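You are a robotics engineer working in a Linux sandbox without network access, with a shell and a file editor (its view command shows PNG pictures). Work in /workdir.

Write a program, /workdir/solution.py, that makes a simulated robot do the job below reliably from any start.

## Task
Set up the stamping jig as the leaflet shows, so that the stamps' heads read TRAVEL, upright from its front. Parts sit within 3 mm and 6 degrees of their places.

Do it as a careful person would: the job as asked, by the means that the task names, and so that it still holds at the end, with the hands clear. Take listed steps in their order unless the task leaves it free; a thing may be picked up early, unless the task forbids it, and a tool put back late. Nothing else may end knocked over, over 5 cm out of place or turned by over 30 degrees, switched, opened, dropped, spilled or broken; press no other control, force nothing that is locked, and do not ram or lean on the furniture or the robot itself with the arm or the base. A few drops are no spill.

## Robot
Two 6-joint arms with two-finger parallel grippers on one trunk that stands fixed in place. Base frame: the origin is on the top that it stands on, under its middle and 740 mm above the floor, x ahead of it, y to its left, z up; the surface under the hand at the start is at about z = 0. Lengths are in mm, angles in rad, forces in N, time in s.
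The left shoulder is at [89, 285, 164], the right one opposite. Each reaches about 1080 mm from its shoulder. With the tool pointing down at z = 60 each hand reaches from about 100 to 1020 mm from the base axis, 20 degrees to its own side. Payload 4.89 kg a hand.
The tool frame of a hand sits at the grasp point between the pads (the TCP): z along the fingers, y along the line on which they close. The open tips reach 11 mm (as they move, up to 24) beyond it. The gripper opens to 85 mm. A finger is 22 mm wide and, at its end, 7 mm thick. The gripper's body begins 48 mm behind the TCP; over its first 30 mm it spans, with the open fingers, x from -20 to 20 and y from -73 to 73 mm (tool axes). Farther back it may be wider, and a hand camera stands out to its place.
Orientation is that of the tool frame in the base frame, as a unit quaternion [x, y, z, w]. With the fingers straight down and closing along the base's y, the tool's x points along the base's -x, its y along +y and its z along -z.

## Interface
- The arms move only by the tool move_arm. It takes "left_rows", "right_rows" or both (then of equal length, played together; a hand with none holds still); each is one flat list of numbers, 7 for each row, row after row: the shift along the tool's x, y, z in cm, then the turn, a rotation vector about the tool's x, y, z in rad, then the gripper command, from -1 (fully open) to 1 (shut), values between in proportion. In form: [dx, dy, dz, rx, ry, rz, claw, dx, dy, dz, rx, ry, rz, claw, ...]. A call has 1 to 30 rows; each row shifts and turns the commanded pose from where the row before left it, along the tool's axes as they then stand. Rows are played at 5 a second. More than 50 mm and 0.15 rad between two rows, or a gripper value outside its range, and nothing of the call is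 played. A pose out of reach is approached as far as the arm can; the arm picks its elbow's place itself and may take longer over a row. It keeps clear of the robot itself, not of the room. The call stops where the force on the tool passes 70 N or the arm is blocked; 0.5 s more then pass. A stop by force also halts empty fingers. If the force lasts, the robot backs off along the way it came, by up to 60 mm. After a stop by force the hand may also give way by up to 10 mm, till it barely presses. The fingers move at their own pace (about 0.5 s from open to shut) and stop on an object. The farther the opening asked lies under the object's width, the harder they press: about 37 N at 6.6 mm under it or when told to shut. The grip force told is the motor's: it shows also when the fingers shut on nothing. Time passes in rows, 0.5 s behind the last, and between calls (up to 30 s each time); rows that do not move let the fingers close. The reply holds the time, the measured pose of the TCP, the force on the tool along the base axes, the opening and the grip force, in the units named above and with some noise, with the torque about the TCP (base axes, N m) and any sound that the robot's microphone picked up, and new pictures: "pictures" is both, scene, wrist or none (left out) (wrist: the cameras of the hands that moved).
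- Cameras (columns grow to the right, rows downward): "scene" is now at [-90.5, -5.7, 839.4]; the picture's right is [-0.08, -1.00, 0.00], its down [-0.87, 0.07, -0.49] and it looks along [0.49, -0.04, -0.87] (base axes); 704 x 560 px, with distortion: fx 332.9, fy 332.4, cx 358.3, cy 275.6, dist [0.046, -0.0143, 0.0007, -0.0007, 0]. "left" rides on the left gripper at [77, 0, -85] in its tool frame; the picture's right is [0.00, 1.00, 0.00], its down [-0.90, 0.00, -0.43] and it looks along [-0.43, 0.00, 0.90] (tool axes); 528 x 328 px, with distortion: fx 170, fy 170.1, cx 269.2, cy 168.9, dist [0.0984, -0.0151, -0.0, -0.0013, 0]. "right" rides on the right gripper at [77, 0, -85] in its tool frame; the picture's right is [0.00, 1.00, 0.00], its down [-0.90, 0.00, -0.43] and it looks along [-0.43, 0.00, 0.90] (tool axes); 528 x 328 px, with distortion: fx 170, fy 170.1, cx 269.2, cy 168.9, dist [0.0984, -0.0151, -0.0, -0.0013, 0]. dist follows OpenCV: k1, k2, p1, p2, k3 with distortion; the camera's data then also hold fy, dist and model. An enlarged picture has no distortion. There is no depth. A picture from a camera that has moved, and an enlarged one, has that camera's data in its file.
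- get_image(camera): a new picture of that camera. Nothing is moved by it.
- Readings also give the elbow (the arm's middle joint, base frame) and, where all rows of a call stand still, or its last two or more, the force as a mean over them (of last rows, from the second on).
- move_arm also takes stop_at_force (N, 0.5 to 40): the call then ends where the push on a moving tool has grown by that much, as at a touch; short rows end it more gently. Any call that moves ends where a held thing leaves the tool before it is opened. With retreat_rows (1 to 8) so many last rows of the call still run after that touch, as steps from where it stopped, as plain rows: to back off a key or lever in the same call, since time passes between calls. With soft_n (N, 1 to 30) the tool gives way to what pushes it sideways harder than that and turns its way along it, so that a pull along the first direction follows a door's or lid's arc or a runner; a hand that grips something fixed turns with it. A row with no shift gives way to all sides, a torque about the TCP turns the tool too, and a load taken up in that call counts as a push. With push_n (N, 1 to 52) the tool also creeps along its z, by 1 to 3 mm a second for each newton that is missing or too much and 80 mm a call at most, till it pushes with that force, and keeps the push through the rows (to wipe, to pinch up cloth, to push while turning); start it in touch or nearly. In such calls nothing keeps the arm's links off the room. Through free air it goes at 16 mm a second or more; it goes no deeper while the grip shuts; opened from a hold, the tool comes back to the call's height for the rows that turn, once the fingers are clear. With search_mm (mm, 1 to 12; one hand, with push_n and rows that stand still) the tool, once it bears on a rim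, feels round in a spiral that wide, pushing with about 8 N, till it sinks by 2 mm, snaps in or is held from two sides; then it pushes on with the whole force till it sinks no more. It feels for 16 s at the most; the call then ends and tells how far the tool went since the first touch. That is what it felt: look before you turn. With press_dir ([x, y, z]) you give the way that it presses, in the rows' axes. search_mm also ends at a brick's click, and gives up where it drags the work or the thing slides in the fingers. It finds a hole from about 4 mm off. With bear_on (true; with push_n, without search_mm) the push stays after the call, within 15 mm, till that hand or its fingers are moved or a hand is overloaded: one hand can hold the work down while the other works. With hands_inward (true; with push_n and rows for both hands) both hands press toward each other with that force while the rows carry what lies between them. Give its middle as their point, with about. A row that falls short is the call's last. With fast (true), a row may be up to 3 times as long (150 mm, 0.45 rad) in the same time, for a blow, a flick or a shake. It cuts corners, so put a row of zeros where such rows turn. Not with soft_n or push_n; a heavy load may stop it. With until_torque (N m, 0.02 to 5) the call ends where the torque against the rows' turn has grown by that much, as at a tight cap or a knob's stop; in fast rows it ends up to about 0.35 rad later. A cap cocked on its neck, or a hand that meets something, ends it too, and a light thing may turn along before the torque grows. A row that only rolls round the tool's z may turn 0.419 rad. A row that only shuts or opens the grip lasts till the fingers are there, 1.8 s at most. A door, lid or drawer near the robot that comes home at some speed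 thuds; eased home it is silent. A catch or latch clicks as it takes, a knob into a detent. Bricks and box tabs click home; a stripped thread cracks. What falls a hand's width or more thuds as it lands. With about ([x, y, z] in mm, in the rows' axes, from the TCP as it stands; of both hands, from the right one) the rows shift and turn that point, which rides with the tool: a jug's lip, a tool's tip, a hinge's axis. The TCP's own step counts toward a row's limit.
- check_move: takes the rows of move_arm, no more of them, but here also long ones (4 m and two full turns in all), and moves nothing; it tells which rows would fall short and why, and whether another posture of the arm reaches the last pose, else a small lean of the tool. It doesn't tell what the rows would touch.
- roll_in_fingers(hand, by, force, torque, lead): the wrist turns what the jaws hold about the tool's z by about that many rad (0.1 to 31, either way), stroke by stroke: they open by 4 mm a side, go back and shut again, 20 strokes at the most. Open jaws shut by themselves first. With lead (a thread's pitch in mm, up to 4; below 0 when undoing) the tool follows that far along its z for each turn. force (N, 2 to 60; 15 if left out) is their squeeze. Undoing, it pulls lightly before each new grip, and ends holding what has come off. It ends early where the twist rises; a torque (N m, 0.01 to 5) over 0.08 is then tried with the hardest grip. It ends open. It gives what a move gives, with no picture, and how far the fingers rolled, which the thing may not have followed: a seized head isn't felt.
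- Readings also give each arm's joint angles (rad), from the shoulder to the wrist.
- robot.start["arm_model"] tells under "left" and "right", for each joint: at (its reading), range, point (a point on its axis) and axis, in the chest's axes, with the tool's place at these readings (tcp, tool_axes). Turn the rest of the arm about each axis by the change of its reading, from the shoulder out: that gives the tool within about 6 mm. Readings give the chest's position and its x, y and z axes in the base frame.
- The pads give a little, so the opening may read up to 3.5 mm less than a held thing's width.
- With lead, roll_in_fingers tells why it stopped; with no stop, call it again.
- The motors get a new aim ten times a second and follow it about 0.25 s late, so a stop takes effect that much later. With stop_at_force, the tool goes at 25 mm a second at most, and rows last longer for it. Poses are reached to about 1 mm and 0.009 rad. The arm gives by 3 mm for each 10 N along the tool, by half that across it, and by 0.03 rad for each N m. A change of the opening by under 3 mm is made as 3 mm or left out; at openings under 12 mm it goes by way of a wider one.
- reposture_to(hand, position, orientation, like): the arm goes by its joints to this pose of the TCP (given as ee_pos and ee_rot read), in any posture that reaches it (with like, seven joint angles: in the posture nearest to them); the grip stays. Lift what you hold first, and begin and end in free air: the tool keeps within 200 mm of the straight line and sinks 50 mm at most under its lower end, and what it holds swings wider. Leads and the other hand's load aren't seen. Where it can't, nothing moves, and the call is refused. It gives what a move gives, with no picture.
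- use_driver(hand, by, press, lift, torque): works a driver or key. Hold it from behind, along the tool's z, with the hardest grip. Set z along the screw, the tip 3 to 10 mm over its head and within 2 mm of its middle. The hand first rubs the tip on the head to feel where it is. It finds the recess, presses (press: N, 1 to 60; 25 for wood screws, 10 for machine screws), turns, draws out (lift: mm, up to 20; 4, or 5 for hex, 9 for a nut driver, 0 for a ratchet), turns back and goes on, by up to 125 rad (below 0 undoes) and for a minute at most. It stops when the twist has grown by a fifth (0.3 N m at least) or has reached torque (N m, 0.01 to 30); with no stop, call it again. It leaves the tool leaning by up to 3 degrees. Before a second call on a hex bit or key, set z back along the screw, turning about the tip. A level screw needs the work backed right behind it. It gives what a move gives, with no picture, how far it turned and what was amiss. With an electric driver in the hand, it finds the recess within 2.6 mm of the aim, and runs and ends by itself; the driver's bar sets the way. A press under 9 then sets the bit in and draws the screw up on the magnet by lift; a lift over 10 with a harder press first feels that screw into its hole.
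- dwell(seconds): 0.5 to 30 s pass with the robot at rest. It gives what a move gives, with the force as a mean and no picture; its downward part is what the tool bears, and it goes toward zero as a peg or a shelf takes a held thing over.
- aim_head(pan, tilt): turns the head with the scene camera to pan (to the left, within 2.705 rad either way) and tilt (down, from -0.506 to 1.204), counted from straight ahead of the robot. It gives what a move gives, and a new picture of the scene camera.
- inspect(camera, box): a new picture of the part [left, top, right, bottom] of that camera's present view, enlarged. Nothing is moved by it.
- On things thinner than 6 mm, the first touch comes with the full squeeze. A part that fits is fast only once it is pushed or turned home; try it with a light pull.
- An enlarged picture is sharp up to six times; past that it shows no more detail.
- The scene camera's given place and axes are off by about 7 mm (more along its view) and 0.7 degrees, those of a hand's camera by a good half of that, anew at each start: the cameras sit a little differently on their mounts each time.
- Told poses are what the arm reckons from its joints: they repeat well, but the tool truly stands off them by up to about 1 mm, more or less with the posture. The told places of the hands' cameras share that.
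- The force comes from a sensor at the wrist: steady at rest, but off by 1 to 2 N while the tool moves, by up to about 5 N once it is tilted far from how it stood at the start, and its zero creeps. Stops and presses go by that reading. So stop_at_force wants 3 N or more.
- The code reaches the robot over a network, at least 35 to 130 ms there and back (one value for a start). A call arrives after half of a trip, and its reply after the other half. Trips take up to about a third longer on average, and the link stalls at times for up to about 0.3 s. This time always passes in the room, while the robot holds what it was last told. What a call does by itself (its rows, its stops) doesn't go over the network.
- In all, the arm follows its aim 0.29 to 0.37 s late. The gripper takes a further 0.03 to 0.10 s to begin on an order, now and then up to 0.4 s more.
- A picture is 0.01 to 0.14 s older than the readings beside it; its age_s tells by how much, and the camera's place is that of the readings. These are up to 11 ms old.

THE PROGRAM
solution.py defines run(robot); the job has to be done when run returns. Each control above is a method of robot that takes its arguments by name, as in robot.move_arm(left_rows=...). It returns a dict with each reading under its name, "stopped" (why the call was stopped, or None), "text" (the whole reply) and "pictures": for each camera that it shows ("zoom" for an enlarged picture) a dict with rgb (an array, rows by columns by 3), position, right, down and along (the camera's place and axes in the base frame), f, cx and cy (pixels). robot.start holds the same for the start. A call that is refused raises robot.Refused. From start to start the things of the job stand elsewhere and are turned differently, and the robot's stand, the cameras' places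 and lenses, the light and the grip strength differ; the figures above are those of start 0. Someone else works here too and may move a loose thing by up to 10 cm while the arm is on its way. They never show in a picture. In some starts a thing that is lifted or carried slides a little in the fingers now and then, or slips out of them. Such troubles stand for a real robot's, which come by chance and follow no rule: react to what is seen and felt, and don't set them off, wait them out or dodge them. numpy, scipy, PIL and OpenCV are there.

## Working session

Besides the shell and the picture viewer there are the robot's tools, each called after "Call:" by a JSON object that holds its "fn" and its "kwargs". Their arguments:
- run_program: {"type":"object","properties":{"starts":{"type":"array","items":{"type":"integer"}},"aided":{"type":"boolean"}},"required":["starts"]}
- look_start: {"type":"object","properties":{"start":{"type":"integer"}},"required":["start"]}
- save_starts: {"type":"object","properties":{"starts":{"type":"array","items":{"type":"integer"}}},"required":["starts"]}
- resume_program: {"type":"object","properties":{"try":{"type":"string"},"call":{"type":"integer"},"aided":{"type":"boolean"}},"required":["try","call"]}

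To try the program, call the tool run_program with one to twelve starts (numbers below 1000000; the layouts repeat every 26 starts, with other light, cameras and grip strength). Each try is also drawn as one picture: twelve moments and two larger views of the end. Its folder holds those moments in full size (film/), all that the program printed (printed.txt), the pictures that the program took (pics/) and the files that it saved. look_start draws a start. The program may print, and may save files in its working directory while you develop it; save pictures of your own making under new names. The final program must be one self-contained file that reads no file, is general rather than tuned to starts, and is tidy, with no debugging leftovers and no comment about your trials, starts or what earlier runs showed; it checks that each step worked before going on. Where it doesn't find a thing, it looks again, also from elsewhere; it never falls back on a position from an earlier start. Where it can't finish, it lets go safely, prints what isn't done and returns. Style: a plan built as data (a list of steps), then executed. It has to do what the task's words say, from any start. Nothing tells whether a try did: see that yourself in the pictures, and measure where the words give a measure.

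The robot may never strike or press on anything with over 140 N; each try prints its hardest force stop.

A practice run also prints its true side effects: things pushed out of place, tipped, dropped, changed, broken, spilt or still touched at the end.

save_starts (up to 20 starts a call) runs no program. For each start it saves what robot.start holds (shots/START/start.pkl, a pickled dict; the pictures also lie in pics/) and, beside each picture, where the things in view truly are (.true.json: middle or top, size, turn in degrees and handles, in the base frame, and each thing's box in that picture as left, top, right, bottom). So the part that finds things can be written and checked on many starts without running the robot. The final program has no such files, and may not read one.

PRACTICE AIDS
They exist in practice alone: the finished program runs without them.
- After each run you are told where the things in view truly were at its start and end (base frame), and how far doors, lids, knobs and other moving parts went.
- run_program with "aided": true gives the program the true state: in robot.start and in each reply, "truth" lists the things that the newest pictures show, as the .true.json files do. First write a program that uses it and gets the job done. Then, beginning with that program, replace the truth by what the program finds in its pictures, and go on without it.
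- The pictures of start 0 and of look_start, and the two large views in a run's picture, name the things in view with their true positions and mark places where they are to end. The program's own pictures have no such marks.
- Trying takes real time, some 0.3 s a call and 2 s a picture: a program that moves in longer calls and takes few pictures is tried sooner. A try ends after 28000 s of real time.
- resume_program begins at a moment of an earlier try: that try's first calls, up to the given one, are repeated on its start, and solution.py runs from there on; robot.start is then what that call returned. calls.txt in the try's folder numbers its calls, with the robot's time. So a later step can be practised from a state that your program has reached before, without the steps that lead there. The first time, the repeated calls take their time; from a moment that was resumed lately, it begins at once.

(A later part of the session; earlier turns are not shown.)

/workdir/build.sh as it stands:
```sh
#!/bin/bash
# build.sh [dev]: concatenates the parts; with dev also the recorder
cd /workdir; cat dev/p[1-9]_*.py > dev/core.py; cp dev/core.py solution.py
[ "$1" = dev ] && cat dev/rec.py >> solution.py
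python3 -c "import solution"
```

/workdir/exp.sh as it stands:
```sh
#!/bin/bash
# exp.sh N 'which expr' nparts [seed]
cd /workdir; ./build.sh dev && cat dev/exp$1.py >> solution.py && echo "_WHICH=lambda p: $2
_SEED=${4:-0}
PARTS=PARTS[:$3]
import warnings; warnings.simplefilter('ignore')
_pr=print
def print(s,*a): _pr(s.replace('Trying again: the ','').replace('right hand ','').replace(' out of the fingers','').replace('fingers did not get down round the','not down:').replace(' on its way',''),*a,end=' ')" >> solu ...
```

Call:
{"fn": "run_program", "kwargs": {"starts": [0,2,4,8], "aided": true}}

```text
start 0: the program ran to its end; ended at 734 s after 628 calls; force stops 0; side effects: none; picture: runs/050_start0/film.png
truly, at the start (base frame, mm): stamping jig middle [241.0, -8.0, 31.0], turned 140.0 degrees; long brass tag middle [225.0, -240.0, 20.0], turned -101.0 degrees; stamp guide middle [297.0, -254.0, 20.0], turned -101.0 degrees; letter e stamp middle [230.0, 257.0, 39.0], turned -90.0 degrees; letter a stamp middle [230.0, 181.0, 39.0], turned 0.0 degrees; letter l stamp middle [290.0, 257.0, 39.0], turned -90.0 degrees; letter r stamp middle [290.0, 219.0, 39.0], turned -180.0 degrees; letter v stamp middle [290.0, 181.0, 39.0], turned -90.0 degrees; letter t stamp middle [290.0, 143.0, 39.0], turned -90.0 degrees; stamping jig leaflet middle [484.0, -27.0, 133.0], turned -91.0 degrees; copper wire spool middle [575.0, 575.0, 24.0], turned 90.0 degrees; brass wire spool middle [560.0, 660.0, 24.0], turned 90.0 degrees; letter k stamp middle [230.0, 219.0, 39.0], turned -90.0 degrees; stamp rack middle [260.0, 200.0, 14.0], turned -90.0 degrees; duster middle [218.0, 499.0, 23.0], its own corners [[254.0, 523.0, 1.0], [197.0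, 582.0, 1.0], [240.0, 588.0, 28.0], [169.0, 419.0, 1.0]], 18% lying open; jig parts board middle [262.0, -247.0, 10.0], turned -101.0 degrees
truly, at the end (base frame, mm): stamping jig middle [241.0, -8.0, 31.0], turned 140.0 degrees; long brass tag middle [241.0, -7.0, 26.0], turned -40.0 degrees; stamp guide middle [240.0, -8.0, 44.0], turned -40.0 degrees; letter e stamp middle [230.0, 257.0, 39.0], turned -90.0 degrees; letter a stamp middle [230.0, 181.0, 39.0], turned 0.0 degrees; letter l stamp middle [290.0, 257.0, 39.0], turned -90.0 degrees; letter r stamp middle [260.0, -25.0, 62.0], turned 140.0 degrees; letter v stamp middle [290.0, 181.0, 39.0], turned -90.0 degrees; letter t stamp middle [273.0, -35.0, 62.0], turned 140.0 degrees; jig parts board middle [262.0, -247.0, 10.0], turned -101.0 degrees; stamping jig leaflet middle [484.0, -27.0, 133.0], turned -91.0 degrees; stamping block middle [550.0, -520.0, 15.0], turned -82.0 degrees
<[([188.0, -5.0, 33.0], 28)]> Trying again: x. stamp T is no longer where it was seen. <[([179.0, 1.0, 32.0], 31)]> Trying again: x. The jig is set up and reads TRAVEL.

start 2: the program ran to its end; ended at 640 s after 535 calls; force stops 0; side effects: none; picture: runs/050_start2/film.png
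truly, at the start (base frame, mm): stamping jig middle [260.0, 30.0, 31.0], turned -90.0 degrees; long brass tag middle [223.0, -211.0, 20.0], turned -98.0 degrees; stamp guide middle [297.0, -222.0, 20.0], turned -98.0 degrees; letter e stamp middle [230.0, 307.0, 39.0], turned -90.0 degrees; letter a stamp middle [230.0, 231.0, 39.0], turned 0.0 degrees; letter l stamp middle [290.0, 307.0, 39.0], turned -90.0 degrees; letter r stamp middle [290.0, 269.0, 39.0], turned -180.0 degrees; letter v stamp middle [290.0, 231.0, 39.0], turned -90.0 degrees; letter t stamp middle [290.0, 193.0, 39.0], turned -90.0 degrees; stamping jig leaflet middle [481.0, 80.0, 133.0], turned -89.0 degrees; copper wire spool middle [575.0, 625.0, 24.0], turned 90.0 degrees; brass wire spool middle [560.0, 710.0, 24.0], turned 90.0 degrees; jig parts board middle [261.0, -217.0, 10.0], turned -98.0 degrees; letter f stamp middle [230.0, 193.0, 39.0], turned -90.0 degrees; stamp rack middle [260.0, 250.0, 14.0], turned -90.0 degrees; letter k stamp middle [230.0, 269.0, 39.0], turned -90.0 degrees
truly, at the end (base frame, mm): stamping jig middle [260.0, 30.0, 31.0], turned -90.0 degrees; long brass tag middle [261.0, 30.0, 26.0], turned -90.0 degrees; stamp guide middle [261.0, 30.0, 44.0], turned -90.0 degrees; letter e stamp middle [230.0, 307.0, 39.0], turned -90.0 degrees; letter a stamp middle [230.0, 231.0, 39.0], turned 0.0 degrees; letter l stamp middle [290.0, 307.0, 39.0], turned -90.0 degrees; letter r stamp middle [261.0, 56.0, 62.0], turned -90.0 degrees; letter v stamp middle [290.0, 231.0, 39.0], turned -90.0 degrees; letter t stamp middle [260.0, 73.0, 62.0], turned -90.0 degrees; jig parts board middle [262.0, -217.0, 10.0], turned -98.0 degrees; stamping block middle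 [550.0, -470.0, 15.0], turned -82.0 degrees
<[([228.0, -12.0, 33.0], 28)]> Trying again: x. <[([228.0, -18.0, 33.0], 29)]> Trying again: x. The jig is set up and reads TRAVEL.

start 4: the program ran to its end; ended at 623 s after 526 calls; force stops 0; side effects: none; picture: runs/050_start4/film.png
truly, at the start (base frame, mm): stamping jig middle [260.0, 80.0, 31.0], turned -90.0 degrees; long brass tag middle [228.0, -164.0, 20.0], turned -82.0 degrees; stamp guide middle [349.0, -148.0, 17.0], turned 106.0 degrees; letter e stamp middle [230.0, 357.0, 39.0], turned -90.0 degrees; letter a stamp middle [230.0, 281.0, 39.0], turned 0.0 degrees; letter l stamp middle [290.0, 357.0, 39.0], turned -90.0 degrees; letter r stamp middle [290.0, 319.0, 39.0], turned -180.0 degrees; letter v stamp middle [290.0, 281.0, 39.0], turned -90.0 degrees; letter t stamp middle [290.0, 243.0, 39.0], turned -90.0 degrees; stamping jig leaflet middle [516.0, 119.0, 133.0], turned -94.0 degrees; letter k stamp middle [230.0, 319.0, 39.0], turned -90.0 degrees; stamp rack middle [260.0, 300.0, 14.0], turned -90.0 degrees; duster middle [218.0, 599.0, 23.0], its own corners [[254.0, 623.0, 1.0], [197.0, 682.0, 1.0], [240.0, 688.0, 28.0], [169.0, 519.0, 1.0]], 18% lying open; copper wire spool middle [575.0, 675.0, 24.0], turned 90.0 degrees; letter f stamp middle [230.0, 243.0, 39.0], turned -90.0 degrees; brass wire spool middle [560.0, 760.0, 24.0], turned 90.0 degrees
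truly, at the end (base frame, mm): stamping jig middle [260.0, 80.0, 31.0], turned -90.0 degrees; long brass tag middle [261.0, 80.0, 26.0], turned -90.0 degrees; stamp guide middle [260.0, 81.0, 44.0], turned 90.0 degrees; letter e stamp middle [230.0, 357.0, 39.0], turned -90.0 degrees; letter a stamp middle [230.0, 281.0, 39.0], turned 0.0 degrees; letter l stamp middle [290.0, 357.0, 39.0], turned -90.0 degrees; letter r stamp middle [260.0, 106.0, 62.0], turned -90.0 degrees; letter v stamp middle [290.0, 281.0, 39.0], turned -90.0 degrees; letter t stamp middle [260.0, 123.0, 62.0], turned -90.0 degrees; jig parts board middle [266.0, -158.0, 10.0], turned -82.0 degrees; stamping block middle [550.0, -420.0, 15.0], turned -82.0 degrees; rawhide mallet middle [457.0, -602.0, 19.0], turned -78.0 degrees
<[([228.0, 37.0, 33.0], 28)]> Trying again: x. <[([228.0, 33.0, 33.0], 29)]> Trying again: x. The jig is set up and reads TRAVEL.

start 8: the program ran to its end; ended at 638 s after 542 calls; force stops 0; side effects: none; picture: runs/050_start8/film.png
truly, at the start (base frame, mm): stamping jig middle [300.0, -5.0, 31.0], turned 47.0 degrees; long brass tag middle [275.0, -270.0, 20.0], turned -89.0 degrees; stamp guide middle [372.0, -245.0, 20.0], turned 105.0 degrees; letter e stamp middle [280.0, 257.0, 39.0], turned -90.0 degrees; letter a stamp middle [280.0, 181.0, 39.0], turned 0.0 degrees; letter l stamp middle [340.0, 257.0, 39.0], turned -90.0 degrees; letter r stamp middle [340.0, 219.0, 39.0], turned -180.0 degrees; letter v stamp middle [340.0, 181.0, 39.0], turned -90.0 degrees; letter t stamp middle [340.0, 143.0, 39.0], turned -90.0 degrees; stamping jig leaflet middle [554.0, -39.0, 133.0], turned -90.0 degrees; letter k stamp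 middle [280.0, 219.0, 39.0], turned -90.0 degrees; stamp rack middle [310.0, 200.0, 14.0], turned -90.0 degrees; letter f stamp middle [280.0, 143.0, 39.0], turned -90.0 degrees; duster middle [268.0, 499.0, 23.0], its own corners [[304.0, 523.0, 1.0], [247.0, 582.0, 1.0], [290.0, 588.0, 28.0], [219.0, 419.0, 1.0]], 18% lying open; copper wire spool middle [625.0, 575.0, 24.0], turned 90.0 degrees; jig parts board middle [313.0, -269.0, 10.0], turned -89.0 degrees
truly, at the end (base frame, mm): stamping jig middle [300.0, -5.0, 31.0], turned 47.0 degrees; long brass tag middle [300.0, -6.0, 26.0], turned -133.0 degrees; stamp guide middle [300.0, -6.0, 44.0], turned -133.0 degrees; letter e stamp middle [280.0, 257.0, 39.0], turned -90.0 degrees; letter a stamp middle [280.0, 181.0, 39.0], turned 0.0 degrees; letter l stamp middle [340.0, 257.0, 39.0], turned -90.0 degrees; letter r stamp middle [282.0, -24.0, 62.0], turned 47.0 degrees; letter v stamp middle [340.0, 181.0, 39.0], turned -90.0 degrees; letter t stamp middle [271.0, -37.0, 62.0], turned 47.0 degrees; jig parts board middle [313.0, -269.0, 10.0], turned -89.0 degrees; stamping jig leaflet middle [554.0, -39.0, 133.0], turned -90.0 degrees
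<[([306.0, 49.0, 33.0], 28)]> Trying again: x. <[([312.0, 54.0, 33.0], 28)]> Trying again: x. The jig is set up and reads TRAVEL.
```

```bash
cd /workdir; ./exp.sh 5 'p.name in ("brass tag","stamp guide","stamp T","stamp A")' 5 7
```

```text
(no output)
```

Call:
{"fn": "run_program", "kwargs": {"starts": [2,4,8,10,12], "aided": true}}

```text
start 2: the program ran to its end; ended at 1040 s after 901 calls; force stops 0; side effects: none; picture: runs/051_start2/film.png
truly, at the start (base frame, mm): stamping jig middle [260.0, 30.0, 31.0], turned -90.0 degrees; long brass tag middle [223.0, -211.0, 20.0], turned -98.0 degrees; stamp guide middle [297.0, -222.0, 20.0], turned -98.0 degrees; letter e stamp middle [230.0, 307.0, 39.0], turned -90.0 degrees; letter a stamp middle [230.0, 231.0, 39.0], turned 0.0 degrees; letter l stamp middle [290.0, 307.0, 39.0], turned -90.0 degrees; letter r stamp middle [290.0, 269.0, 39.0], turned -180.0 degrees; letter v stamp middle [290.0, 231.0, 39.0], turned -90.0 degrees; letter t stamp middle [290.0, 193.0, 39.0], turned -90.0 degrees; stamping jig leaflet middle [481.0, 80.0, 133.0], turned -89.0 degrees; copper wire spool middle [575.0, 625.0, 24.0], turned 90.0 degrees; brass wire spool middle [560.0, 710.0, 24.0], turned 90.0 degrees; jig parts board middle [261.0, -217.0, 10.0], turned -98.0 degrees; letter f stamp middle [230.0, 193.0, 39.0], turned -90.0 degrees; stamp rack middle [260.0, 250.0, 14.0], turned -90.0 degrees; letter k stamp middle [230.0, 269.0, 39.0], turned -90.0 degrees
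truly, at the end (base frame, mm): stamping jig middle [260.0, 30.0, 31.0], turned -90.0 degrees; long brass tag middle [261.0, 29.0, 26.0], turned -90.0 degrees; stamp guide middle [260.0, 30.0, 44.0], turned 90.0 degrees; letter e stamp middle [230.0, 307.0, 39.0], turned -90.0 degrees; letter a stamp middle [260.0, 38.0, 62.0], turned -91.0 degrees; letter l stamp middle [290.0, 307.0, 39.0], turned -90.0 degrees; letter r stamp middle [260.0, 55.0, 62.0], turned -90.0 degrees; letter v stamp middle [290.0, 231.0, 39.0], turned -90.0 degrees; letter t stamp middle [260.0, 72.0, 62.0], turned -90.0 degrees; jig parts board middle [261.0, -217.0, 10.0], turned -98.0 degrees; stamping block middle [550.0, -470.0, 15.0], turned -82.0 degrees
brass tag slipped. stamp guide slipped. stamp guide is no longer where it was seen. stamp T slipped. stamp A slipped. not down: stamp A. not down: stamp A. The jig is set up and reads TRAVEL.

start 4: the program ran to its end; ended at 708 s after 633 calls; force stops 0; side effects: none; picture: runs/051_start4/film.png
truly, at the start (base frame, mm): stamping jig middle [260.0, 80.0, 31.0], turned -90.0 degrees; long brass tag middle [228.0, -164.0, 20.0], turned -82.0 degrees; stamp guide middle [349.0, -148.0, 17.0], turned 106.0 degrees; letter e stamp middle [230.0, 357.0, 39.0], turned -90.0 degrees; letter a stamp middle [230.0, 281.0, 39.0], turned 0.0 degrees; letter l stamp middle [290.0, 357.0, 39.0], turned -90.0 degrees; letter r stamp middle [290.0, 319.0, 39.0], turned -180.0 degrees; letter v stamp middle [290.0, 281.0, 39.0], turned -90.0 degrees; letter t stamp middle [290.0, 243.0, 39.0], turned -90.0 degrees; stamping jig leaflet middle [516.0, 119.0, 133.0], turned -94.0 degrees; letter k stamp middle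 [230.0, 319.0, 39.0], turned -90.0 degrees; stamp rack middle [260.0, 300.0, 14.0], turned -90.0 degrees; duster middle [218.0, 599.0, 23.0], its own corners [[254.0, 623.0, 1.0], [197.0, 682.0, 1.0], [240.0, 688.0, 28.0], [169.0, 519.0, 1.0]], 18% lying open; copper wire spool middle [575.0, 675.0, 24.0], turned 90.0 degrees; letter f stamp middle [230.0, 243.0, 39.0], turned -90.0 degrees; brass wire spool middle [560.0, 760.0, 24.0], turned 90.0 degrees
truly, at the end (base frame, mm): stamping jig middle [260.0, 80.0, 31.0], turned -90.0 degrees; long brass tag middle [260.0, 81.0, 26.0], turned -90.0 degrees; stamp guide middle [260.0, 80.0, 44.0], turned 90.0 degrees; letter e stamp middle [230.0, 357.0, 39.0], turned -90.0 degrees; letter a stamp middle [259.0, 88.0, 62.0], turned -90.0 degrees; letter l stamp middle [290.0, 357.0, 39.0], turned -90.0 degrees; letter r stamp middle [260.0, 105.0, 62.0], turned -90.0 degrees; letter v stamp middle [290.0, 281.0, 39.0], turned -90.0 degrees; letter t stamp middle [260.0, 122.0, 62.0], turned -90.0 degrees; jig parts board middle [266.0, -158.0, 10.0], turned -82.0 degrees; stamping block middle [550.0, -420.0, 15.0], turned -82.0 degrees; rawhide mallet middle [457.0, -602.0, 19.0], turned -78.0 degrees
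brass tag slipped. stamp guide slipped. stamp T slipped. stamp A slipped. The jig is set up and reads TRAVEL.

start 8: the program ran to its end; ended at 468 s after 437 calls; force stops 0; side effects: none; picture: runs/051_start8/film.png
truly, at the start (base frame, mm): stamping jig middle [300.0, -5.0, 31.0], turned 47.0 degrees; long brass tag middle [275.0, -270.0, 20.0], turned -89.0 degrees; stamp guide middle [372.0, -245.0, 20.0], turned 105.0 degrees; letter e stamp middle [280.0, 257.0, 39.0], turned -90.0 degrees; letter a stamp middle [280.0, 181.0, 39.0], turned 0.0 degrees; letter l stamp middle [340.0, 257.0, 39.0], turned -90.0 degrees; letter r stamp middle [340.0, 219.0, 39.0], turned -180.0 degrees; letter v stamp middle [340.0, 181.0, 39.0], turned -90.0 degrees; letter t stamp middle [340.0, 143.0, 39.0], turned -90.0 degrees; stamping jig leaflet middle [554.0, -39.0, 133.0], turned -90.0 degrees; letter k stamp middle [280.0, 219.0, 39.0], turned -90.0 degrees; stamp rack middle [310.0, 200.0, 14.0], turned -90.0 degrees; letter f stamp middle [280.0, 143.0, 39.0], turned -90.0 degrees; duster middle [268.0, 499.0, 23.0], its own corners [[304.0, 523.0, 1.0], [247.0, 582.0, 1.0], [290.0, 588.0, 28.0], [219.0, 419.0, 1.0]], 18% lying open; copper wire spool middle [625.0, 575.0, 24.0], turned 90.0 degrees; jig parts board middle [313.0, -269.0, 10.0], turned -89.0 degrees
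truly, at the end (base frame, mm): stamping jig middle [300.0, -5.0, 31.0], turned 47.0 degrees; long brass tag middle [300.0, -4.0, 26.0], turned -133.0 degrees; stamp guide middle [300.0, -4.0, 44.0], turned -133.0 degrees; letter e stamp middle [280.0, 257.0, 39.0], turned -90.0 degrees; letter a stamp middle [294.0, -11.0, 62.0], turned 47.0 degrees; letter l stamp middle [340.0, 257.0, 39.0], turned -90.0 degrees; letter r stamp middle [282.0, -23.0, 62.0], turned 47.0 degrees; letter v stamp middle [340.0, 181.0, 39.0], turned -90.0 degrees; letter t stamp middle [270.0, -36.0, 62.0], turned 47.0 degrees; jig parts board middle [313.0, -269.0, 10.0], turned -89.0 degrees; stamping jig leaflet middle [554.0, -39.0, 133.0], turned -90.0 degrees
brass tag slipped. stamp guide slipped. stamp T slipped. stamp A slipped. The jig is set up and reads TRAVEL.

start 10: the program ran to its end; ended at 1356 s after 1142 calls; force stops 0; side effects: none; picture: runs/051_start10/film.png
truly, at the start (base frame, mm): stamping jig middle [318.0, -11.0, 31.0], turned 78.0 degrees; long brass tag middle [290.0, -243.0, 20.0], turned -94.0 degrees; stamp guide middle [364.0, -248.0, 20.0], turned -94.0 degrees; letter e stamp middle [288.0, 260.0, 39.0], turned -93.0 degrees; letter a stamp middle [284.0, 184.0, 39.0], turned -3.0 degrees; letter l stamp middle [348.0, 256.0, 39.0], turned -93.0 degrees; letter r stamp middle [346.0, 219.0, 39.0], turned 177.0 degrees; letter v stamp middle [343.0, 181.0, 39.0], turned -93.0 degrees; letter t stamp middle [341.0, 143.0, 39.0], turned -93.0 degrees; stamping jig leaflet middle [551.0, -56.0, 133.0], turned -90.0 degrees; copper wire spool middle [625.0, 575.0, 24.0], turned 90.0 degrees; brass wire spool middle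 [610.0, 660.0, 24.0], turned 90.0 degrees; jig parts board middle [328.0, -246.0, 10.0], turned -94.0 degrees
truly, at the end (base frame, mm): stamping jig middle [318.0, -11.0, 31.0], turned 78.0 degrees; long brass tag middle [318.0, -11.0, 26.0], turned -103.0 degrees; stamp guide middle [318.0, -12.0, 44.0], turned -102.0 degrees; letter e stamp middle [288.0, 260.0, 39.0], turned -93.0 degrees; letter a stamp middle [317.0, -20.0, 62.0], turned 78.0 degrees; letter l stamp middle [348.0, 257.0, 39.0], turned -93.0 degrees; letter r stamp middle [313.0, -37.0, 62.0], turned 77.0 degrees; letter v stamp middle [344.0, 181.0, 39.0], turned -93.0 degrees; letter t stamp middle [309.0, -53.0, 62.0], turned 78.0 degrees; jig parts board middle [328.0, -246.0, 10.0], turned -94.0 degrees; stamping jig leaflet middle [551.0, -56.0, 133.0], turned -90.0 degrees
brass tag slipped. met something. not down: brass tag. met something. not down: brass tag. brass tag does not sit in its place. stamp guide slipped. part slipped. stamp T slipped. part slipped. part slipped. stamp A slipped. The jig is set up and reads TRAVEL.

start 12: the program ran to its end; ended at 1514 s after 1319 calls; force stops 0; side effects: none; picture: runs/051_start12/film.png
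truly, at the start (base frame, mm): stamping jig middle [268.0, -15.0, 31.0], turned -177.0 degrees; long brass tag middle [224.0, -185.0, 20.0], turned -98.0 degrees; stamp guide middle [335.0, -266.0, 16.0], turned -105.0 degrees; letter e stamp middle [230.0, 307.0, 39.0], turned -90.0 degrees; letter a stamp middle [230.0, 231.0, 39.0], turned 0.0 degrees; letter l stamp middle [290.0, 307.0, 39.0], turned -90.0 degrees; letter r stamp middle [290.0, 269.0, 39.0], turned -180.0 degrees; letter v stamp middle [290.0, 231.0, 39.0], turned -90.0 degrees; letter t stamp middle [290.0, 193.0, 39.0], turned -90.0 degrees; stamping jig leaflet middle [522.0, 81.0, 133.0], turned -93.0 degrees; copper wire spool middle [575.0, 625.0, 24.0], turned 90.0 degrees; brass wire spool middle [560.0, 710.0, 24.0], turned 90.0 degrees; letter k stamp middle [230.0, 269.0, 39.0], turned -90.0 degrees; stamp rack middle [260.0, 250.0, 14.0], turned -90.0 degrees; duster middle [218.0, 550.0, 23.0], its own corners [[254.0, 573.0, 1.0], [197.0, 632.0, 1.0], [240.0, 638.0, 28.0], [169.0, 469.0, 1.0]], 18% lying open; letter f stamp middle [230.0, 193.0, 39.0], turned -90.0 degrees
truly, at the end (base frame, mm): stamping jig middle [268.0, -15.0, 31.0], turned -177.0 degrees; long brass tag middle [269.0, -15.0, 26.0], turned 3.0 degrees; stamp guide middle [267.0, -15.0, 44.0], turned -177.0 degrees; letter e stamp middle [230.0, 307.0, 39.0], turned -90.0 degrees; letter a stamp middle [276.0, -14.0, 62.0], turned -176.0 degrees; letter l stamp middle [290.0, 307.0, 39.0], turned -90.0 degrees; letter r stamp middle [293.0, -13.0, 62.0], turned -177.0 degrees; letter v stamp middle [290.0, 231.0, 39.0], turned -90.0 degrees; letter t stamp middle [310.0, -12.0, 62.0], turned -177.0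 degrees; jig parts board middle [250.0, -203.0, 10.0], turned -95.0 degrees; stamping block middle [550.0, -470.0, 15.0], turned -82.0 degrees
brass tag slipped. brass tag is no longer where it was seen. stamp guide slipped. not down: stamp guide. not down: stamp guide. stamp guide is no longer where it was seen. not down: stamp guide. not down: stamp guide. brass tag has left its place. brass tag is no longer where it was seen. not down: brass tag. met something. not down: brass tag. brass tag has left its place. stamp T slipped. stamp A slipped. The jig is set up and reads TRAVEL.
```

```bash
cd /workdir; grep -n "sink (18\|! \|STOPPED\|EXP\|is_seated  ->\|SOUND" runs/051_start12/trace.txt | cut -c1-220 | head -70
```

```text
53:  83.4     EXP drop at 19 of 21
54:  88.8     SOUND heard: thud
56:  91.2     EXP truth [('long brass tag', [264.0, 52.0, 1.0], 0.0, 180)]
57:  91.2   ! put the brass tag slipped out of the fingers
84: 135.0   ! pick the brass tag is no longer where it was seen
121: 201.4       STOPPED stopped in row 15 (right hand): the force on the tool changed by as much as was asked; the commanded pose now lies on the row's line, as far along as the tool got [301.1, 74.1, 24.4] [-3.8, -1.4,
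133: 227.4       STOPPED stopped in row 6 (right hand): the force on the tool changed by as much as was asked; the commanded pose now lies on the row's line, as far along as the tool got [256.8, -15.1, 49.8] [-3.3, -1.7,
142: 242.6       sink (18, 1.00, 10) -> False [310.4 -11.6 49.4 | -176.8 -0.1 -0.1] F=[-1.4 -1.3  8.4]
143: 250.6       sink (18, 1.00, 10) -> False [224.2 -16.3 49.5 | -176.8 -0.1 -0.1] F=[-1.  -0.6  5.4]
147: 255.5   is_seated  -> True 
174: 291.6     EXP drop at 15 of 22
176: 298.6     EXP truth [('stamp guide', [285.0, -64.0, 16.0], 2.0, 12)]
177: 298.6   ! put the stamp guide slipped out of the fingers
201: 344.8       STOPPED stopped in row 6 (right hand): the force on the tool changed by as much as was asked; the commanded pose now lies on the row's line, as far along as the tool got [284.5, -56.6, 47.9] [0.5, 0.3, 0
203: 344.8   ! pick the fingers did not get down round the stamp guide
223: 375.9       STOPPED stopped in row 6 (right hand): the force on the tool changed by as much as was asked; the commanded pose now lies on the row's line, as far along as the tool got [310.3, -58.8, 46.7] [0.0, 0.6, 0
225: 375.9   ! pick the fingers did not get down round the stamp guide
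236: 405.1         STOPPED stopped in row 15 (right hand): the force on the tool changed by as much as was asked; the commanded pose now lies on the row's line, as far along as the tool got [284.7, -71.6, 52.9] [0.0, 0.3
238: 409.9       STOPPED stopped in row 15 (right hand): the force on the tool changed by as much as was asked; the commanded pose now lies on the row's line, as far along as the tool got [225.5, -82.4, 54.3] [-1.9, -0.3
263: 463.5     ! pick the stamp guide is no longer where it was seen
264: 463.5   ! tip_upright the stamp guide is no longer where it was seen
284: 491.9       STOPPED stopped in row 5 (right hand): the force on the tool changed by as much as was asked; the commanded pose now lies on the row's line, as far along as the tool got [262.8, -54.3, 49.5] [-0.1, 1.0, 
286: 491.9   ! pick the fingers did not get down round the stamp guide
306: 524.1       STOPPED stopped in row 3 (right hand): the force on the tool changed by as much as was asked; the commanded pose now lies on the row's line, as far along as the tool got [192.3, -57.6, 58.6] [-0.5, 0.8, 
308: 524.1   ! pick the fingers did not get down round the stamp guide
319: 553.3         STOPPED stopped in row 16 (right hand): the force on the tool changed by as much as was asked; the commanded pose now lies on the row's line, as far along as the tool got [263.0, -67.5, 52.4] [-0.3, 1.
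358: 619.3   is_seated  -> False 
362: 638.0         STOPPED stopped in row 23 (right hand): the force on the tool changed by as much as was asked; the commanded pose now lies on the row's line, as far along as the tool got [163.3, 142.0, 28.4] [-0.8, 0.
383: 671.4   ! pick the brass tag is no longer where it was seen
402: 709.2       STOPPED stopped in row 6 (right hand): the force on the tool changed by as much as was asked; the commanded pose now lies on the row's line, as far along as the tool got [319.5, -38.0, 47.2] [-0.7, -0.7,
404: 709.2   ! pick the fingers did not get down round the brass tag
416: 733.2     STOPPED stopped in row 16 (right hand): the force on the tool changed by as much as was asked; the commanded pose now lies on the row's line, as far along as the tool got [337.0, -38.0, 63.9] [1.7, 0.0, -1
417: 733.2   ! pick the right hand met something on its way
428: 763.4         STOPPED stopped in row 17 (right hand): the force on the tool changed by as much as was asked; the commanded pose now lies on the row's line, as far along as the tool got [288.2, -36.3, 49.0] [-0.2, 0.
449: 810.0       STOPPED stopped in row 9 (right hand): the force on the tool changed by as much as was asked; the commanded pose now lies on the row's line, as far along as the tool got [259.8, -52.4, 38.8] [-0.2, -0.4,
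451: 810.0   ! pick the fingers did not get down round the brass tag
484: 872.1       STOPPED stopped in row 7 (right hand): the force on the tool changed by as much as was asked; the commanded pose now lies on the row's line, as far along as the tool got [276.5, -14.4, 46.4] [1.7, 0.9, -
493: 887.5       sink (18, 1.00, 10) -> False [311.9 -9.8 49.6 | 3.6 -0.4 -0.1] F=[-2.2 -1.6  8.3]
494: 895.5       sink (18, 1.00, 10) -> False [225.5 -15.5 49.4 | 3.6 -0.4 -0.1] F=[-1.9 -1.8  8.6]
498: 900.5   is_seated  -> True 
523: 942.0   is_seated  -> False 
527: 958.9         STOPPED stopped in row 23 (right hand): the force on the tool changed by as much as was asked; the commanded pose now lies on the row's line, as far along as the tool got [131.0, 160.8, 29.2] [-0.5, 0.
541: 977.6         STOPPED stopped in row 19 (right hand): the force on the tool changed by as much as was asked; the commanded pose now lies on the row's line, as far along as the tool got [310.4, -11.4, 50.4] [-0.3, 0.
542: 977.6       sink (18, 1.00, 10) -> True [310.4 -11.3 50.9 | 3.3 0.1 0.2] F=[-0.3  0.4  1.1]
543: 985.6         STOPPED stopped in row 19 (right hand): the force on the tool changed by as much as was asked; the commanded pose now lies on the row's line, as far along as the tool got [224.9, -15.8, 50.3] [-0.7, 0.
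544: 985.6       sink (18, 1.00, 10) -> True [224.9 -15.7 50.8 | 3.7 -0.1 0.3] F=[-0.7  0.5  1.3]
548: 990.5   is_seated  -> True 
573:1026.2   is_seated  -> True 
583:1040.9       STOPPED stopped in row 6 (right hand): the force on the tool changed by as much as was asked; the commanded pose now lies on the row's line, as far along as the tool got [266.6, -15.2, 62.4] [-0.1, 1.0, 
590:1046.2   is_seated  -> True 
605:1068.0     EXP drop at 9 of 16
606:1071.3     SOUND heard: thud
608:1073.7     EXP truth [('letter t stamp', [251.0, 77.0, 6.0], 129.0, 90)]
609:1073.7   ! put the stamp T slipped out of the fingers
669:1129.3         STOPPED stopped in row 22 (right hand): the force on the tool changed by as much as was asked; the commanded pose now lies on the row's line, as far along as the tool got [130.1, 159.6, 24.5] [-1.1, 0.
740:1209.4         STOPPED stopped in row 13 (right hand): the force on the tool changed by as much as was asked; the commanded pose now lies on the row's line, as far along as the tool got [130.4, 137.2, 63.9] [-2.5, -2
791:1263.9       STOPPED stopped in row 7 (right hand): the force on the tool changed by as much as was asked; the commanded pose now lies on the row's line, as far along as the tool got [305.0, -13.5, 99.2] [-1.1, 0.5, 
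798:1269.2   is_seated  -> True 
820:1305.4       STOPPED stopped in row 8 (right hand): the force on the tool changed by as much as was asked; the commanded pose now lies on the row's line, as far along as the tool got [287.8, -14.2, 100.6] [-1.2, 0.3,
827:1310.9   is_seated  -> True 
840:1330.5     EXP drop at 23 of 29
841:1336.7     SOUND heard: thud
843:1339.1     EXP truth [('letter a stamp', [216.0, 106.0, 6.0], 169.0, 90)]
844:1339.1   ! put the stamp A slipped out of the fingers
929:1437.5         STOPPED stopped in row 13 (right hand): the force on the tool changed by as much as was asked; the commanded pose now lies on the row's line, as far along as the tool got [194.3, 115.8, 63.4] [-3.5, -0
978:1498.2       STOPPED stopped in row 6 (right hand): the force on the tool changed by as much as was asked; the commanded pose now lies on the row's line, as far along as the tool got [270.8, -14.4, 99.4] [-1.0, 0.2, 
985:1503.3   is_seated  -> True 
993:1509.4   is_seated  -> True 
996:1509.4   is_seated  -> True 
999:1509.4   is_seated  -> True 
```

```bash
cd /workdir; for s in 2 4 8 10; do echo == $s; grep -n "sink (18" runs/051_start$s/trace.txt | cut -c1-200; done;  grep -n "! \|EXP" runs/051_start10/trace.txt | cut -c1-200 | head -30
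```

```text
== 2
101: 159.2       sink (18, 1.00, 10) -> False [260.6 74.2 49.5 | 89.7 0.4 0.2] F=[-0.8 -2.4  7.8]
102: 167.3       sink (18, 1.00, 10) -> False [259.6 -11.8 49.6 | 89.7 0.2 0.1] F=[ 0.3 -1.2  5.4]
== 4
116: 190.9       sink (18, 1.00, 10) -> True [259.9 122.4 50.2 | -89.8 -0.1 0.0] F=[0.2 0.5 1.5]
118: 199.1       sink (18, 1.00, 10) -> True [260.6 36.3 50.1 | -89.9 -0.1 -0.2] F=[-0.2  0.6  1.3]
== 8
53:  77.7     sink (18.15, 2.00, 6) -> False [274.4 -269.7 37.1 | 91.3 -0.0 0.2] F=[ 0.3 -0.2  0.9]
102: 156.6       sink (18, 1.00, 10) -> False [270.1 -36.2 49.4 | 47.0 0.1 0.3] F=[-0.5 -1.8  8.9]
103: 164.4       sink (18, 1.00, 10) -> False [329.1 26.8 49.5 | 47.0 0.1 0.3] F=[-1.  -2.1  8.7]
== 10
208: 424.6       sink (18, 1.00, 10) -> True [310.6 -51.7 51.0 | 76.2 0.4 0.0] F=[ 0.4 -0.2  2.1]
210: 432.2       sink (18, 1.00, 10) -> True [330.6 30.1 54.5 | 76.2 -0.3 0.0] F=[ 0.  -0.3  2.8]
227: 452.7       sink (18, 1.00, 10) -> True [309.6 -51.4 52.3 | 76.2 0.1 -0.2] F=[-0.1 -0.1  1.8]
229: 459.6       sink (18, 1.00, 10) -> True [330.6 30.6 55.5 | 76.1 -0.2 -0.0] F=[ 0.  -0.3  2.8]
269: 522.0       sink (18, 1.00, 10) -> True [308.4 -52.0 51.1 | 77.1 0.1 -0.1] F=[ 0.4 -0.1  1.5]
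271: 529.7       sink (18, 1.00, 10) -> True [328.5 31.7 50.8 | 77.1 0.1 0.0] F=[ 0.6 -0.5  1.5]
52:  88.8     EXP drop at 11 of 16
55:  95.1     EXP truth [('long brass tag', [284.0, -63.0, 17.0], -99.0, 0)]
56:  95.1   ! put the brass tag slipped out of the fingers
71: 127.6   ! pick the right hand met something on its way
90: 165.8   ! pick the fingers did not get down round the brass tag
133: 280.0   ! pick the right hand met something on its way
154: 313.6   ! pick the fingers did not get down round the brass tag
302: 571.5     EXP drop at 9 of 17
304: 577.4     EXP truth []
305: 577.4   ! put the stamp guide slipped out of the fingers
379: 721.8     ! set_down the part slipped out of the fingers
380: 721.8   ! stand_up the part slipped out of the fingers
520: 988.7     EXP drop at 15 of 27
522: 995.7     EXP truth [('letter t stamp', [237.0, 55.0, 6.0], -27.0, 90)]
523: 995.7   ! put the stamp T slipped out of the fingers
572:1049.7     ! set_down the part slipped out of the fingers
573:1049.7   ! stand_up the part slipped out of the fingers
672:1160.3   ! pick the part slipped out of the fingers
769:1282.3     EXP drop at 13 of 15
772:1289.0     EXP truth [('letter a stamp', [267.0, 9.0, 35.0], 69.0, 0)]
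773:1289.0   ! put the stamp A slipped out of the fingers
```

```bash
cd /workdir; cp -r dev dev_old_051 2>/dev/null; cat dev/p1_geometry.py dev/p2_things.py
```

```text
"""Sets up the stamping jig: tag on the anvil, guide on the posts, stamps reading TRAVEL.

Every part is found with a hand camera and measured by fitting the edges of its known
shape. Lengths are in mm, angles in rad, poses are 4 x 4 matrices in the base frame.
"""
import contextlib
import itertools
import math
from dataclasses import dataclass, replace

import cv2
import numpy as np
from scipy.optimize import least_squares
from scipy.spatial.transform import Rotation


# ---------------------------------------------------------------- poses

def pose(position=(0, 0, 0), turn=(0, 0, 0)):
    """The pose with this position and this rotation vector."""
    m = np.eye(4)
    m[:3, :3] = Rotation.from_rotvec(np.array(turn, float)).as_matrix()
    m[:3, 3] = position
    return m


def flat(x, y, z, yaw=0.0):
    return pose((x, y, z), (0, 0, yaw))


def shifted(m, x=0.0, y=0.0, z=0.0):
    """The pose m, moved along the base axes."""
    return pose((x, y, z)) @ m


def inverse(m):
    return np.linalg.inv(m)


def carry(m, points):
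    return np.asarray(points, float) @ m[:3, :3].T + m[:3, 3]


def difference(a, b):
    """Shift and rotation vector that lead from a to b, in the axes of a."""
    d = inverse(a) @ b
    return np.r_[d[:3, 3], Rotation.from_matrix(d[:3, :3]).as_rotvec()]


def heading(m):
    return math.atan2(m[1, 0], m[0, 0])


def lean(m):
    """The angle between the pose's z axis and the vertical."""
    return math.acos(np.clip(m[2, 2], -1, 1))


def on_ray(eye, point, z):
    """Where the line of sight from the eye through the point is at this height."""
    return eye + (point - eye) * (z - eye[2]) / (point[2] - eye[2])


def wrap(angle):
    return (angle + math.pi) % (2 * math.pi) - math.pi


def unit(v):
    return v / np.maximum(np.linalg.norm(v, axis=-1, keepdims=True), 1e-9)


HALF_TURN = flat(0, 0, 0, math.pi)


# ---------------------------------------------------------------- shapes

class Shape:
    """Points on a thing's edges with their directions, and the boxes that can hide them."""

    def __init__(self):
        self.points = np.zeros((0, 3))
        self.tangents = np.zeros((0, 3))
        self.solids = []

    def add(self, points, tangents):
        self.points = np.vstack([self.points, points])
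        self.tangents = np.vstack([self.tangents, np.broadcast_to(tangents, points.shape)])
        return self

    def line(self, a, b, step):
        a, b = np.array(a, float), np.array(b, float)
        count = max(2, round(np.linalg.norm(b - a) / step))
        share = (np.arange(count) + 1) / (count + 1)
        return self.add(a + share[:, None] * (b - a), unit(b - a))

    def rectangle(self, length, width, z, x=0.0, steps=(4, 2)):
        for side in (-0.5, 0.5):
            self.line((x - length / 2, side * width, z), (x + length / 2, side * width, z), steps[0])
            self.line((x + side * length, -width / 2, z), (x + side * length, width / 2, z), steps[1])
        return self

    def circle(self, diameter, z, x, count=16):
        angles = np.arange(count) * 2 * math.pi / count
        c, s, zero = np.cos(angles), np.sin(angles), np.zeros(count)
        return self.add(np.c_[c, s, zero] * diameter / 2 + (x, 0, z), np.c_[-s, c, zero])

    def solid(self, length, width, bottom, top, x=0.0):
        self.solids.append(np.array([[x - length / 2, -width / 2, bottom], [x + length / 2, width / 2, top]]))
        return self

    def join(self, other, where):
        """Adds another shape at a pose that is square to the axes."""
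        self.solids += [np.sort(carry(where, solid), axis=0) for solid in other.solids]
        return self.add(carry(where, other.points), other.tangents @ where[:3, :3].T)


def hidden(points, eye, solids):
    """Which points lie behind one of the boxes, seen from the eye."""
    ray = eye - points
    ray = np.where(np.abs(ray) < 1e-6, 1e-6, ray)
    result = np.zeros(len(points), bool)
    for low, high in solids:
        a, b = (low + 0.15 - points) / ray, (high - 0.15 - points) / ray
        enter, leave = np.minimum(a, b).max(1), np.maximum(a, b).min(1)
        result |= (enter < leave) & (leave > 0) & (enter < 1)
    return result


def inside(points, solids):
    """Which points lie in one of the boxes."""
    return np.any([((low < points) & (points < high)).all(1) for low, high in solids], axis=0)


def tip_reach(opening):
    """How far the finger tips stand beyond the TCP at this opening."""
    return float(np.interp(opening, [0, 20, 40, 60, 85], [24.3, 23.9, 22.0, 18.6, 11.0]))


def gripper_solids(opening):
    """Boxes round the fingers and the gripper's body, in the tool frame."""
    inner, tip = opening / 2 - 0.6, tip_reach(opening)
    fingers = [((-13, inner, tip - 40), (13, inner + 10, tip + 2)),
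               ((-15, inner + 5, tip - 42), (15, inner + 24, tip - 16)),
               ((-22, min(inner + 1, 12), -60), (22, 78, tip - 38))]
    solids = [np.array([(-40, -45, -140), (22, 45, -46)], float)]
    for box in np.array(fingers, float):
        solids += [box, np.sort(box * (1, -1, 1), axis=0)]
    return solids


# ---------------------------------------------------------------- the things of the job
# Each thing's frame lies in the middle of its underside, x along its length. The word runs
# along the jig's x, the jig's front faces -y, and a stamp's letter stands upright along its y.

WORD = "TRAVEL"
BASE_TOP, ANVIL_TOP, PIN_TOP, COLLAR_TOP, POST_TOP = 16.0, 25.0, 31.0, 34.0, 62.0
POST_X, PIN_X, SLOT_PITCH = 81.0, 59.0, 17.0
TAG_SIZE, GUIDE_SIZE, STAMP_SIZE = (132.0, 20.0, 2.0), (190.0, 28.0, 20.0), (12.0, 12.0, 70.0)
JIG_SIZE, RACK_SIZE = (190.0, 68.0, BASE_TOP), (160.0, 110.0, 28.0)
TAG_TOP, GUIDE_TOP = ANVIL_TOP + TAG_SIZE[2], COLLAR_TOP + GUIDE_SIZE[2]
LABEL_WIDTH, TAPER_LENGTH, FACE_WIDTH, SOCKET_FLOOR = 10.7, 8.5, 8.8, 4.0

LETTER_STROKES = {
    "A": [[(-2.9, -4), (-0.1, 3.6), (0.1, 3.6), (2.9, -4)], [(-1.8, -1.3), (1.8, -1.3)]],
    "E": [[(2.5, 3.1), (-2.1, 3.1), (-2.1, -3.1), (2.7, -3.1)], [(-2.1, 0), (2.2, 0)]],
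    "F": [[(2.3, 3.1), (-1.9, 3.1), (-1.9, -4)], [(-1.9, -0.4), (2.2, -0.4)]],
    "K": [[(-2.5, 4), (-2.5, -4)], [(2.8, 4), (-2, -0.9)], [(-0.4, 0.3), (2.9, -4)]],
    "L": [[(-1.85, 4), (-1.85, -3.1), (2.4, -3.1)]],
    "R": [[(-2.45, -4), (-2.45, 3.1), (1.2, 3.1), (2.3, 2.5), (2.6, 1.4), (2.2, 0.3), (1, -0.3), (-2.45, -0.3)],
          [(0.7, -0.3), (2.9, -4)]],
    "T": [[(-2.6, 3.1), (2.6, 3.1)], [(0, 3.1), (0, -4)]],
    "V": [[(-2.9, 4), (-0.1, -3.6), (0.1, -3.6), (2.9, 4)]],
}


def slot_x(index):
    return (index - (len(WORD) - 1) / 2) * SLOT_PITCH


def posts():
    shape = Shape()
    for x in (-POST_X, POST_X):
        shape.solid(18, 18, 0, COLLAR_TOP, x).solid(8, 8, 0, POST_TOP - 2, x)
    return shape


def stand():
    """The jig's solids: posts, base and anvil."""
    return posts().solid(JIG_SIZE[0] - 1, JIG_SIZE[1] - 1, 0, BASE_TOP - 0.3).solid(132, 14, 0, ANVIL_TOP - 0.1)


def jig_shape():
    length, width, _ = JIG_SIZE
    shape = stand()
    shape.rectangle(length - 0.6, width - 0.9, BASE_TOP - 0.3).rectangle(131.8, 13.8, ANVIL_TOP - 0.1, steps=(3, 1.2))
    for x in (-POST_X, POST_X):
        shape.circle(18, COLLAR_TOP, x, 28).circle(4, POST_TOP, x, 8)
    return shape


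def tag_shape():
    length, width, height = TAG_SIZE
    shape = Shape().solid(length, width, -0.5, height)
    shape.rectangle(length, width, height, steps=(3, 1.5)).rectangle(length, width, 0)
    return shape.circle(5.1, height, -PIN_X).circle(5.1, height, PIN_X)


def guide_openings(z):
    shape = Shape().circle(8.8, z, -POST_X, 20).circle(8.8, z, POST_X, 20)
    for index in range(len(WORD)):
        shape.rectangle(12.8, 12.8, z, slot_x(index), steps=(3, 2.5))
    return shape


def guide_shape():
    length, width, height = GUIDE_SIZE
    shape = guide_openings(height - 1.1).solid(length, width, -0.5, height - 1.2)
    return shape.rectangle(length - 0.3, width - 0.3, height).rectangle(length, width, 0, steps=(8, 4))


def tipped_guide_shape():
    """The guide on one of its long sides, the slots looking along y."""
    length, height, width = GUIDE_SIZE
    shape = Shape().solid(length, width - 1.7, -0.5, height)
    shape.rectangle(length - 0.3, width - 0.3, height, steps=(4, 1)).rectangle(length, width, 0, steps=(8, 2))
    for side in (-1, 1):
        shape.join(guide_openings(0), pose((0, side * (width / 2 - 0.8), height / 2), (math.pi / 2, 0, 0)))
    return shape


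def label_shape():
    return Shape().rectangle(LABEL_WIDTH, LABEL_WIDTH, STAMP_SIZE[2], steps=(1, 1))


def stamp_shape():
    width, _, height = STAMP_SIZE
    shape = label_shape().solid(width, width, TAPER_LENGTH - 0.5, height).solid(FACE_WIDTH, FACE_WIDTH, -0.5, height)
    for side, z in ((width, height - 0.6), (width, TAPER_LENGTH), (FACE_WIDTH, 0)):
        shape.rectangle(side, side, z, steps=(1, 1))
    for corner in np.array([(1, 1, 0), (1, -1, 0), (-1, 1, 0), (-1, -1, 0)]) * (width / 2 - 0.12):
        shape.line(corner + (0, 0, TAPER_LENGTH), corner + (0, 0, height), 2.5)
    return shape


def lying_stamp_shape():
    """A stamp on its side, the head towards +x."""
    width, _, length = STAMP_SIZE
    shape = Shape().solid(length - TAPER_LENGTH, width, -0.5, width, TAPER_LENGTH / 2)
    shape.solid(length, FACE_WIDTH, -0.5, (width + FACE_WIDTH) / 2)
    for z in (0, width):
        shape.rectangle(length - TAPER_LENGTH, width - 0.2, z, TAPER_LENGTH / 2, steps=(2.5, 1))
    for y, z in itertools.product((-0.5, 0.5), repeat=2):
        tip = (-length / 2, y * FACE_WIDTH, width / 2 + z * FACE_WIDTH)
        shape.line(tip, (TAPER_LENGTH - length / 2, y * width, width / 2 + z * width), 1)
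        shape.line(tip, (-length / 2, 0, tip[2]), 1)
    return shape


def ramp(value, low, high):
    return np.clip((value - low) / (high - low), 0, 1)


# How much a pixel looks like a material, from how much warmer (red over blue), greener
# (green over red) and lighter it is than the mat.

def like_steel(warm, green, light):
    blued = ramp(warm + green, -0.07, -0.14) * ramp(warm, -0.8, -0.5) * ramp(warm, 0.25, 0.12)
    return np.maximum(blued, ramp(green, -0.08, -0.16) * ramp(warm, 0.55, 0.35))


def like_brass(warm, green, light):
    return ramp(warm, 0.6, 1.5)


def like_blue(warm, green, light):
    return ramp(warm, -0.6, -1.0)


def like_wood(warm, green, light):
    return ramp(warm, 0.3, 0.5)


LEVEL = (10, 10, 0.01, 1e-4, 1e-4, 0.1)
ANY_WAY = (10, 10, 10, 0.05, 0.1, 0.1)


@dataclass(eq=False)
class Kind:
    """What a thing looks like, how it may lie and where it is gripped."""
    name: str
    size: tuple
    shape: Shape
    colour: object = None
    slack: tuple = LEVEL
    rests: tuple = ((0, 0, 0),)     # likely heights of its underside, each with a slope and a roll
    turns: tuple = (0,)             # the ways round that it may lie on an outline
    tip_level: float = 0.0          # where the finger tips go, above its underside
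    grip_places: tuple = (0,)       # where along its length it may be gripped, the best first


def level(*heights):
    return [(height, 0, 0) for height in heights]


def sloping(height, slope, roll=0.0):
    return sorted({(height, i * slope, j * roll) for i in (-1, 1) for j in (-1, 1)})


TAG = Kind("brass tag", TAG_SIZE, tag_shape(), like_brass, ANY_WAY,
           (*level(19, 10, 0, ANVIL_TOP + 3), *sloping(15, 0.1), *sloping(6, 0.1), *sloping(30, 0.3),
            *sloping(4, 0, 0.45), *sloping(7, 0, 0.85), *sloping(9, 0, 1.2), *sloping(10, 0, 1.47)),
           tip_level=-4.5, grip_places=(0, 22, -22, 40, -40, 52, -52))
GUIDE = Kind("stamp guide", GUIDE_SIZE, guide_shape(), like_blue, ANY_WAY,
             (*level(10), *sloping(7, 0.08), *level(0, 19), *sloping(6, 0, 0.3), *sloping(6, 0, 0.6),
              *level(COLLAR_TOP, POST_TOP - 5), *sloping(25, 0.25)),
             tip_level=5, grip_places=(0, 25, -25, 45, -45))
UPTURNED_GUIDE = replace(GUIDE)
TIPPED_GUIDE = Kind("stamp guide", (190.0, 20.0, 28.0), tipped_guide_shape(), like_blue, ANY_WAY,
                    (*level(0, 10), *sloping(7, 0.08), *sloping(4, 0, 0.45), *level(20), *sloping(25, 0.25)),
                    tip_level=19, grip_places=(0, 25, -25, 45, -45))
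# The pads are wider than a slot: gripping off-centre keeps them clear of the stamp set before.
STAMP = Kind("stamp", STAMP_SIZE, stamp_shape(), None, ANY_WAY, tip_level=50, grip_places=(4,))
LYING_STAMP = Kind("stamp", (70.0, 12.0, 12.0), lying_stamp_shape(), like_steel, ANY_WAY,
                   (*level(14, 0, RACK_SIZE[2], 54), *sloping(9, 0.28), *sloping(17, 0.55), *sloping(40, 0.45)),
                   (0, math.pi), tip_level=1, grip_places=(0, 12, -12, 24, -24))
RACK = Kind("stamp rack", RACK_SIZE, Shape(), like_wood)
LABEL = label_shape()
HEAD_TO_FOOT = flat(0, 0, -STAMP_SIZE[2])


@dataclass(eq=False)
class Part:
    """A thing that goes into the jig."""
    name: str
    kind: Kind
    fallen: Kind            # what it is once it has fallen over, if it can
    seat: np.ndarray        # its pose in the jig's frame
    entry: float            # how far above its seat it first meets the jig
    letter: str = ""


# In the leaflet's order.
PARTS = [Part(TAG.name, TAG, None, flat(0, 0, ANVIL_TOP), PIN_TOP - ANVIL_TOP),
         Part(GUIDE.name, GUIDE, TIPPED_GUIDE, flat(0, 0, COLLAR_TOP), POST_TOP - COLLAR_TOP),
         *(Part(f"stamp {letter}", STAMP, LYING_STAMP, flat(slot_x(index), 0, TAG_TOP), GUIDE_TOP - TAG_TOP, letter)
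           for index, letter in enumerate(WORD))]


def jig_kind(fitted):
    """The jig as it looks with these parts in it. Once the guide is on, the guide stands for it."""
    guided = any(part.kind is GUIDE for part in fitted)
    shape = stand().join(GUIDE.shape, flat(0, 0, COLLAR_TOP)) if guided else jig_shape()
    for part in fitted:
        if part.kind is not GUIDE:
            length, width, height = part.kind.size
            x, _, z = part.seat[:3, 3]
            shape.solid(length + 2, width + 2, z - 1, z + height, x)
    if guided:
        turns = (0, math.pi) if any(part.letter for part in fitted) else (0,)
        return Kind("jig", (*GUIDE_SIZE[:2], GUIDE_TOP), shape, like_blue, turns=turns)
    return Kind("jig", JIG_SIZE, shape, like_steel)


def box_corners(where, size, margin=0.0, span=(-0.5, 0.5)):
    """The corners of a thing's box, or of the part of it between two shares of its length."""
    length, width, height = size
    return carry(where, [(x, y, z) for x in (span[0] * length - margin, span[1] * length + margin)
                         for y in (-width / 2 - margin, width / 2 + margin) for z in (0, height)])
```

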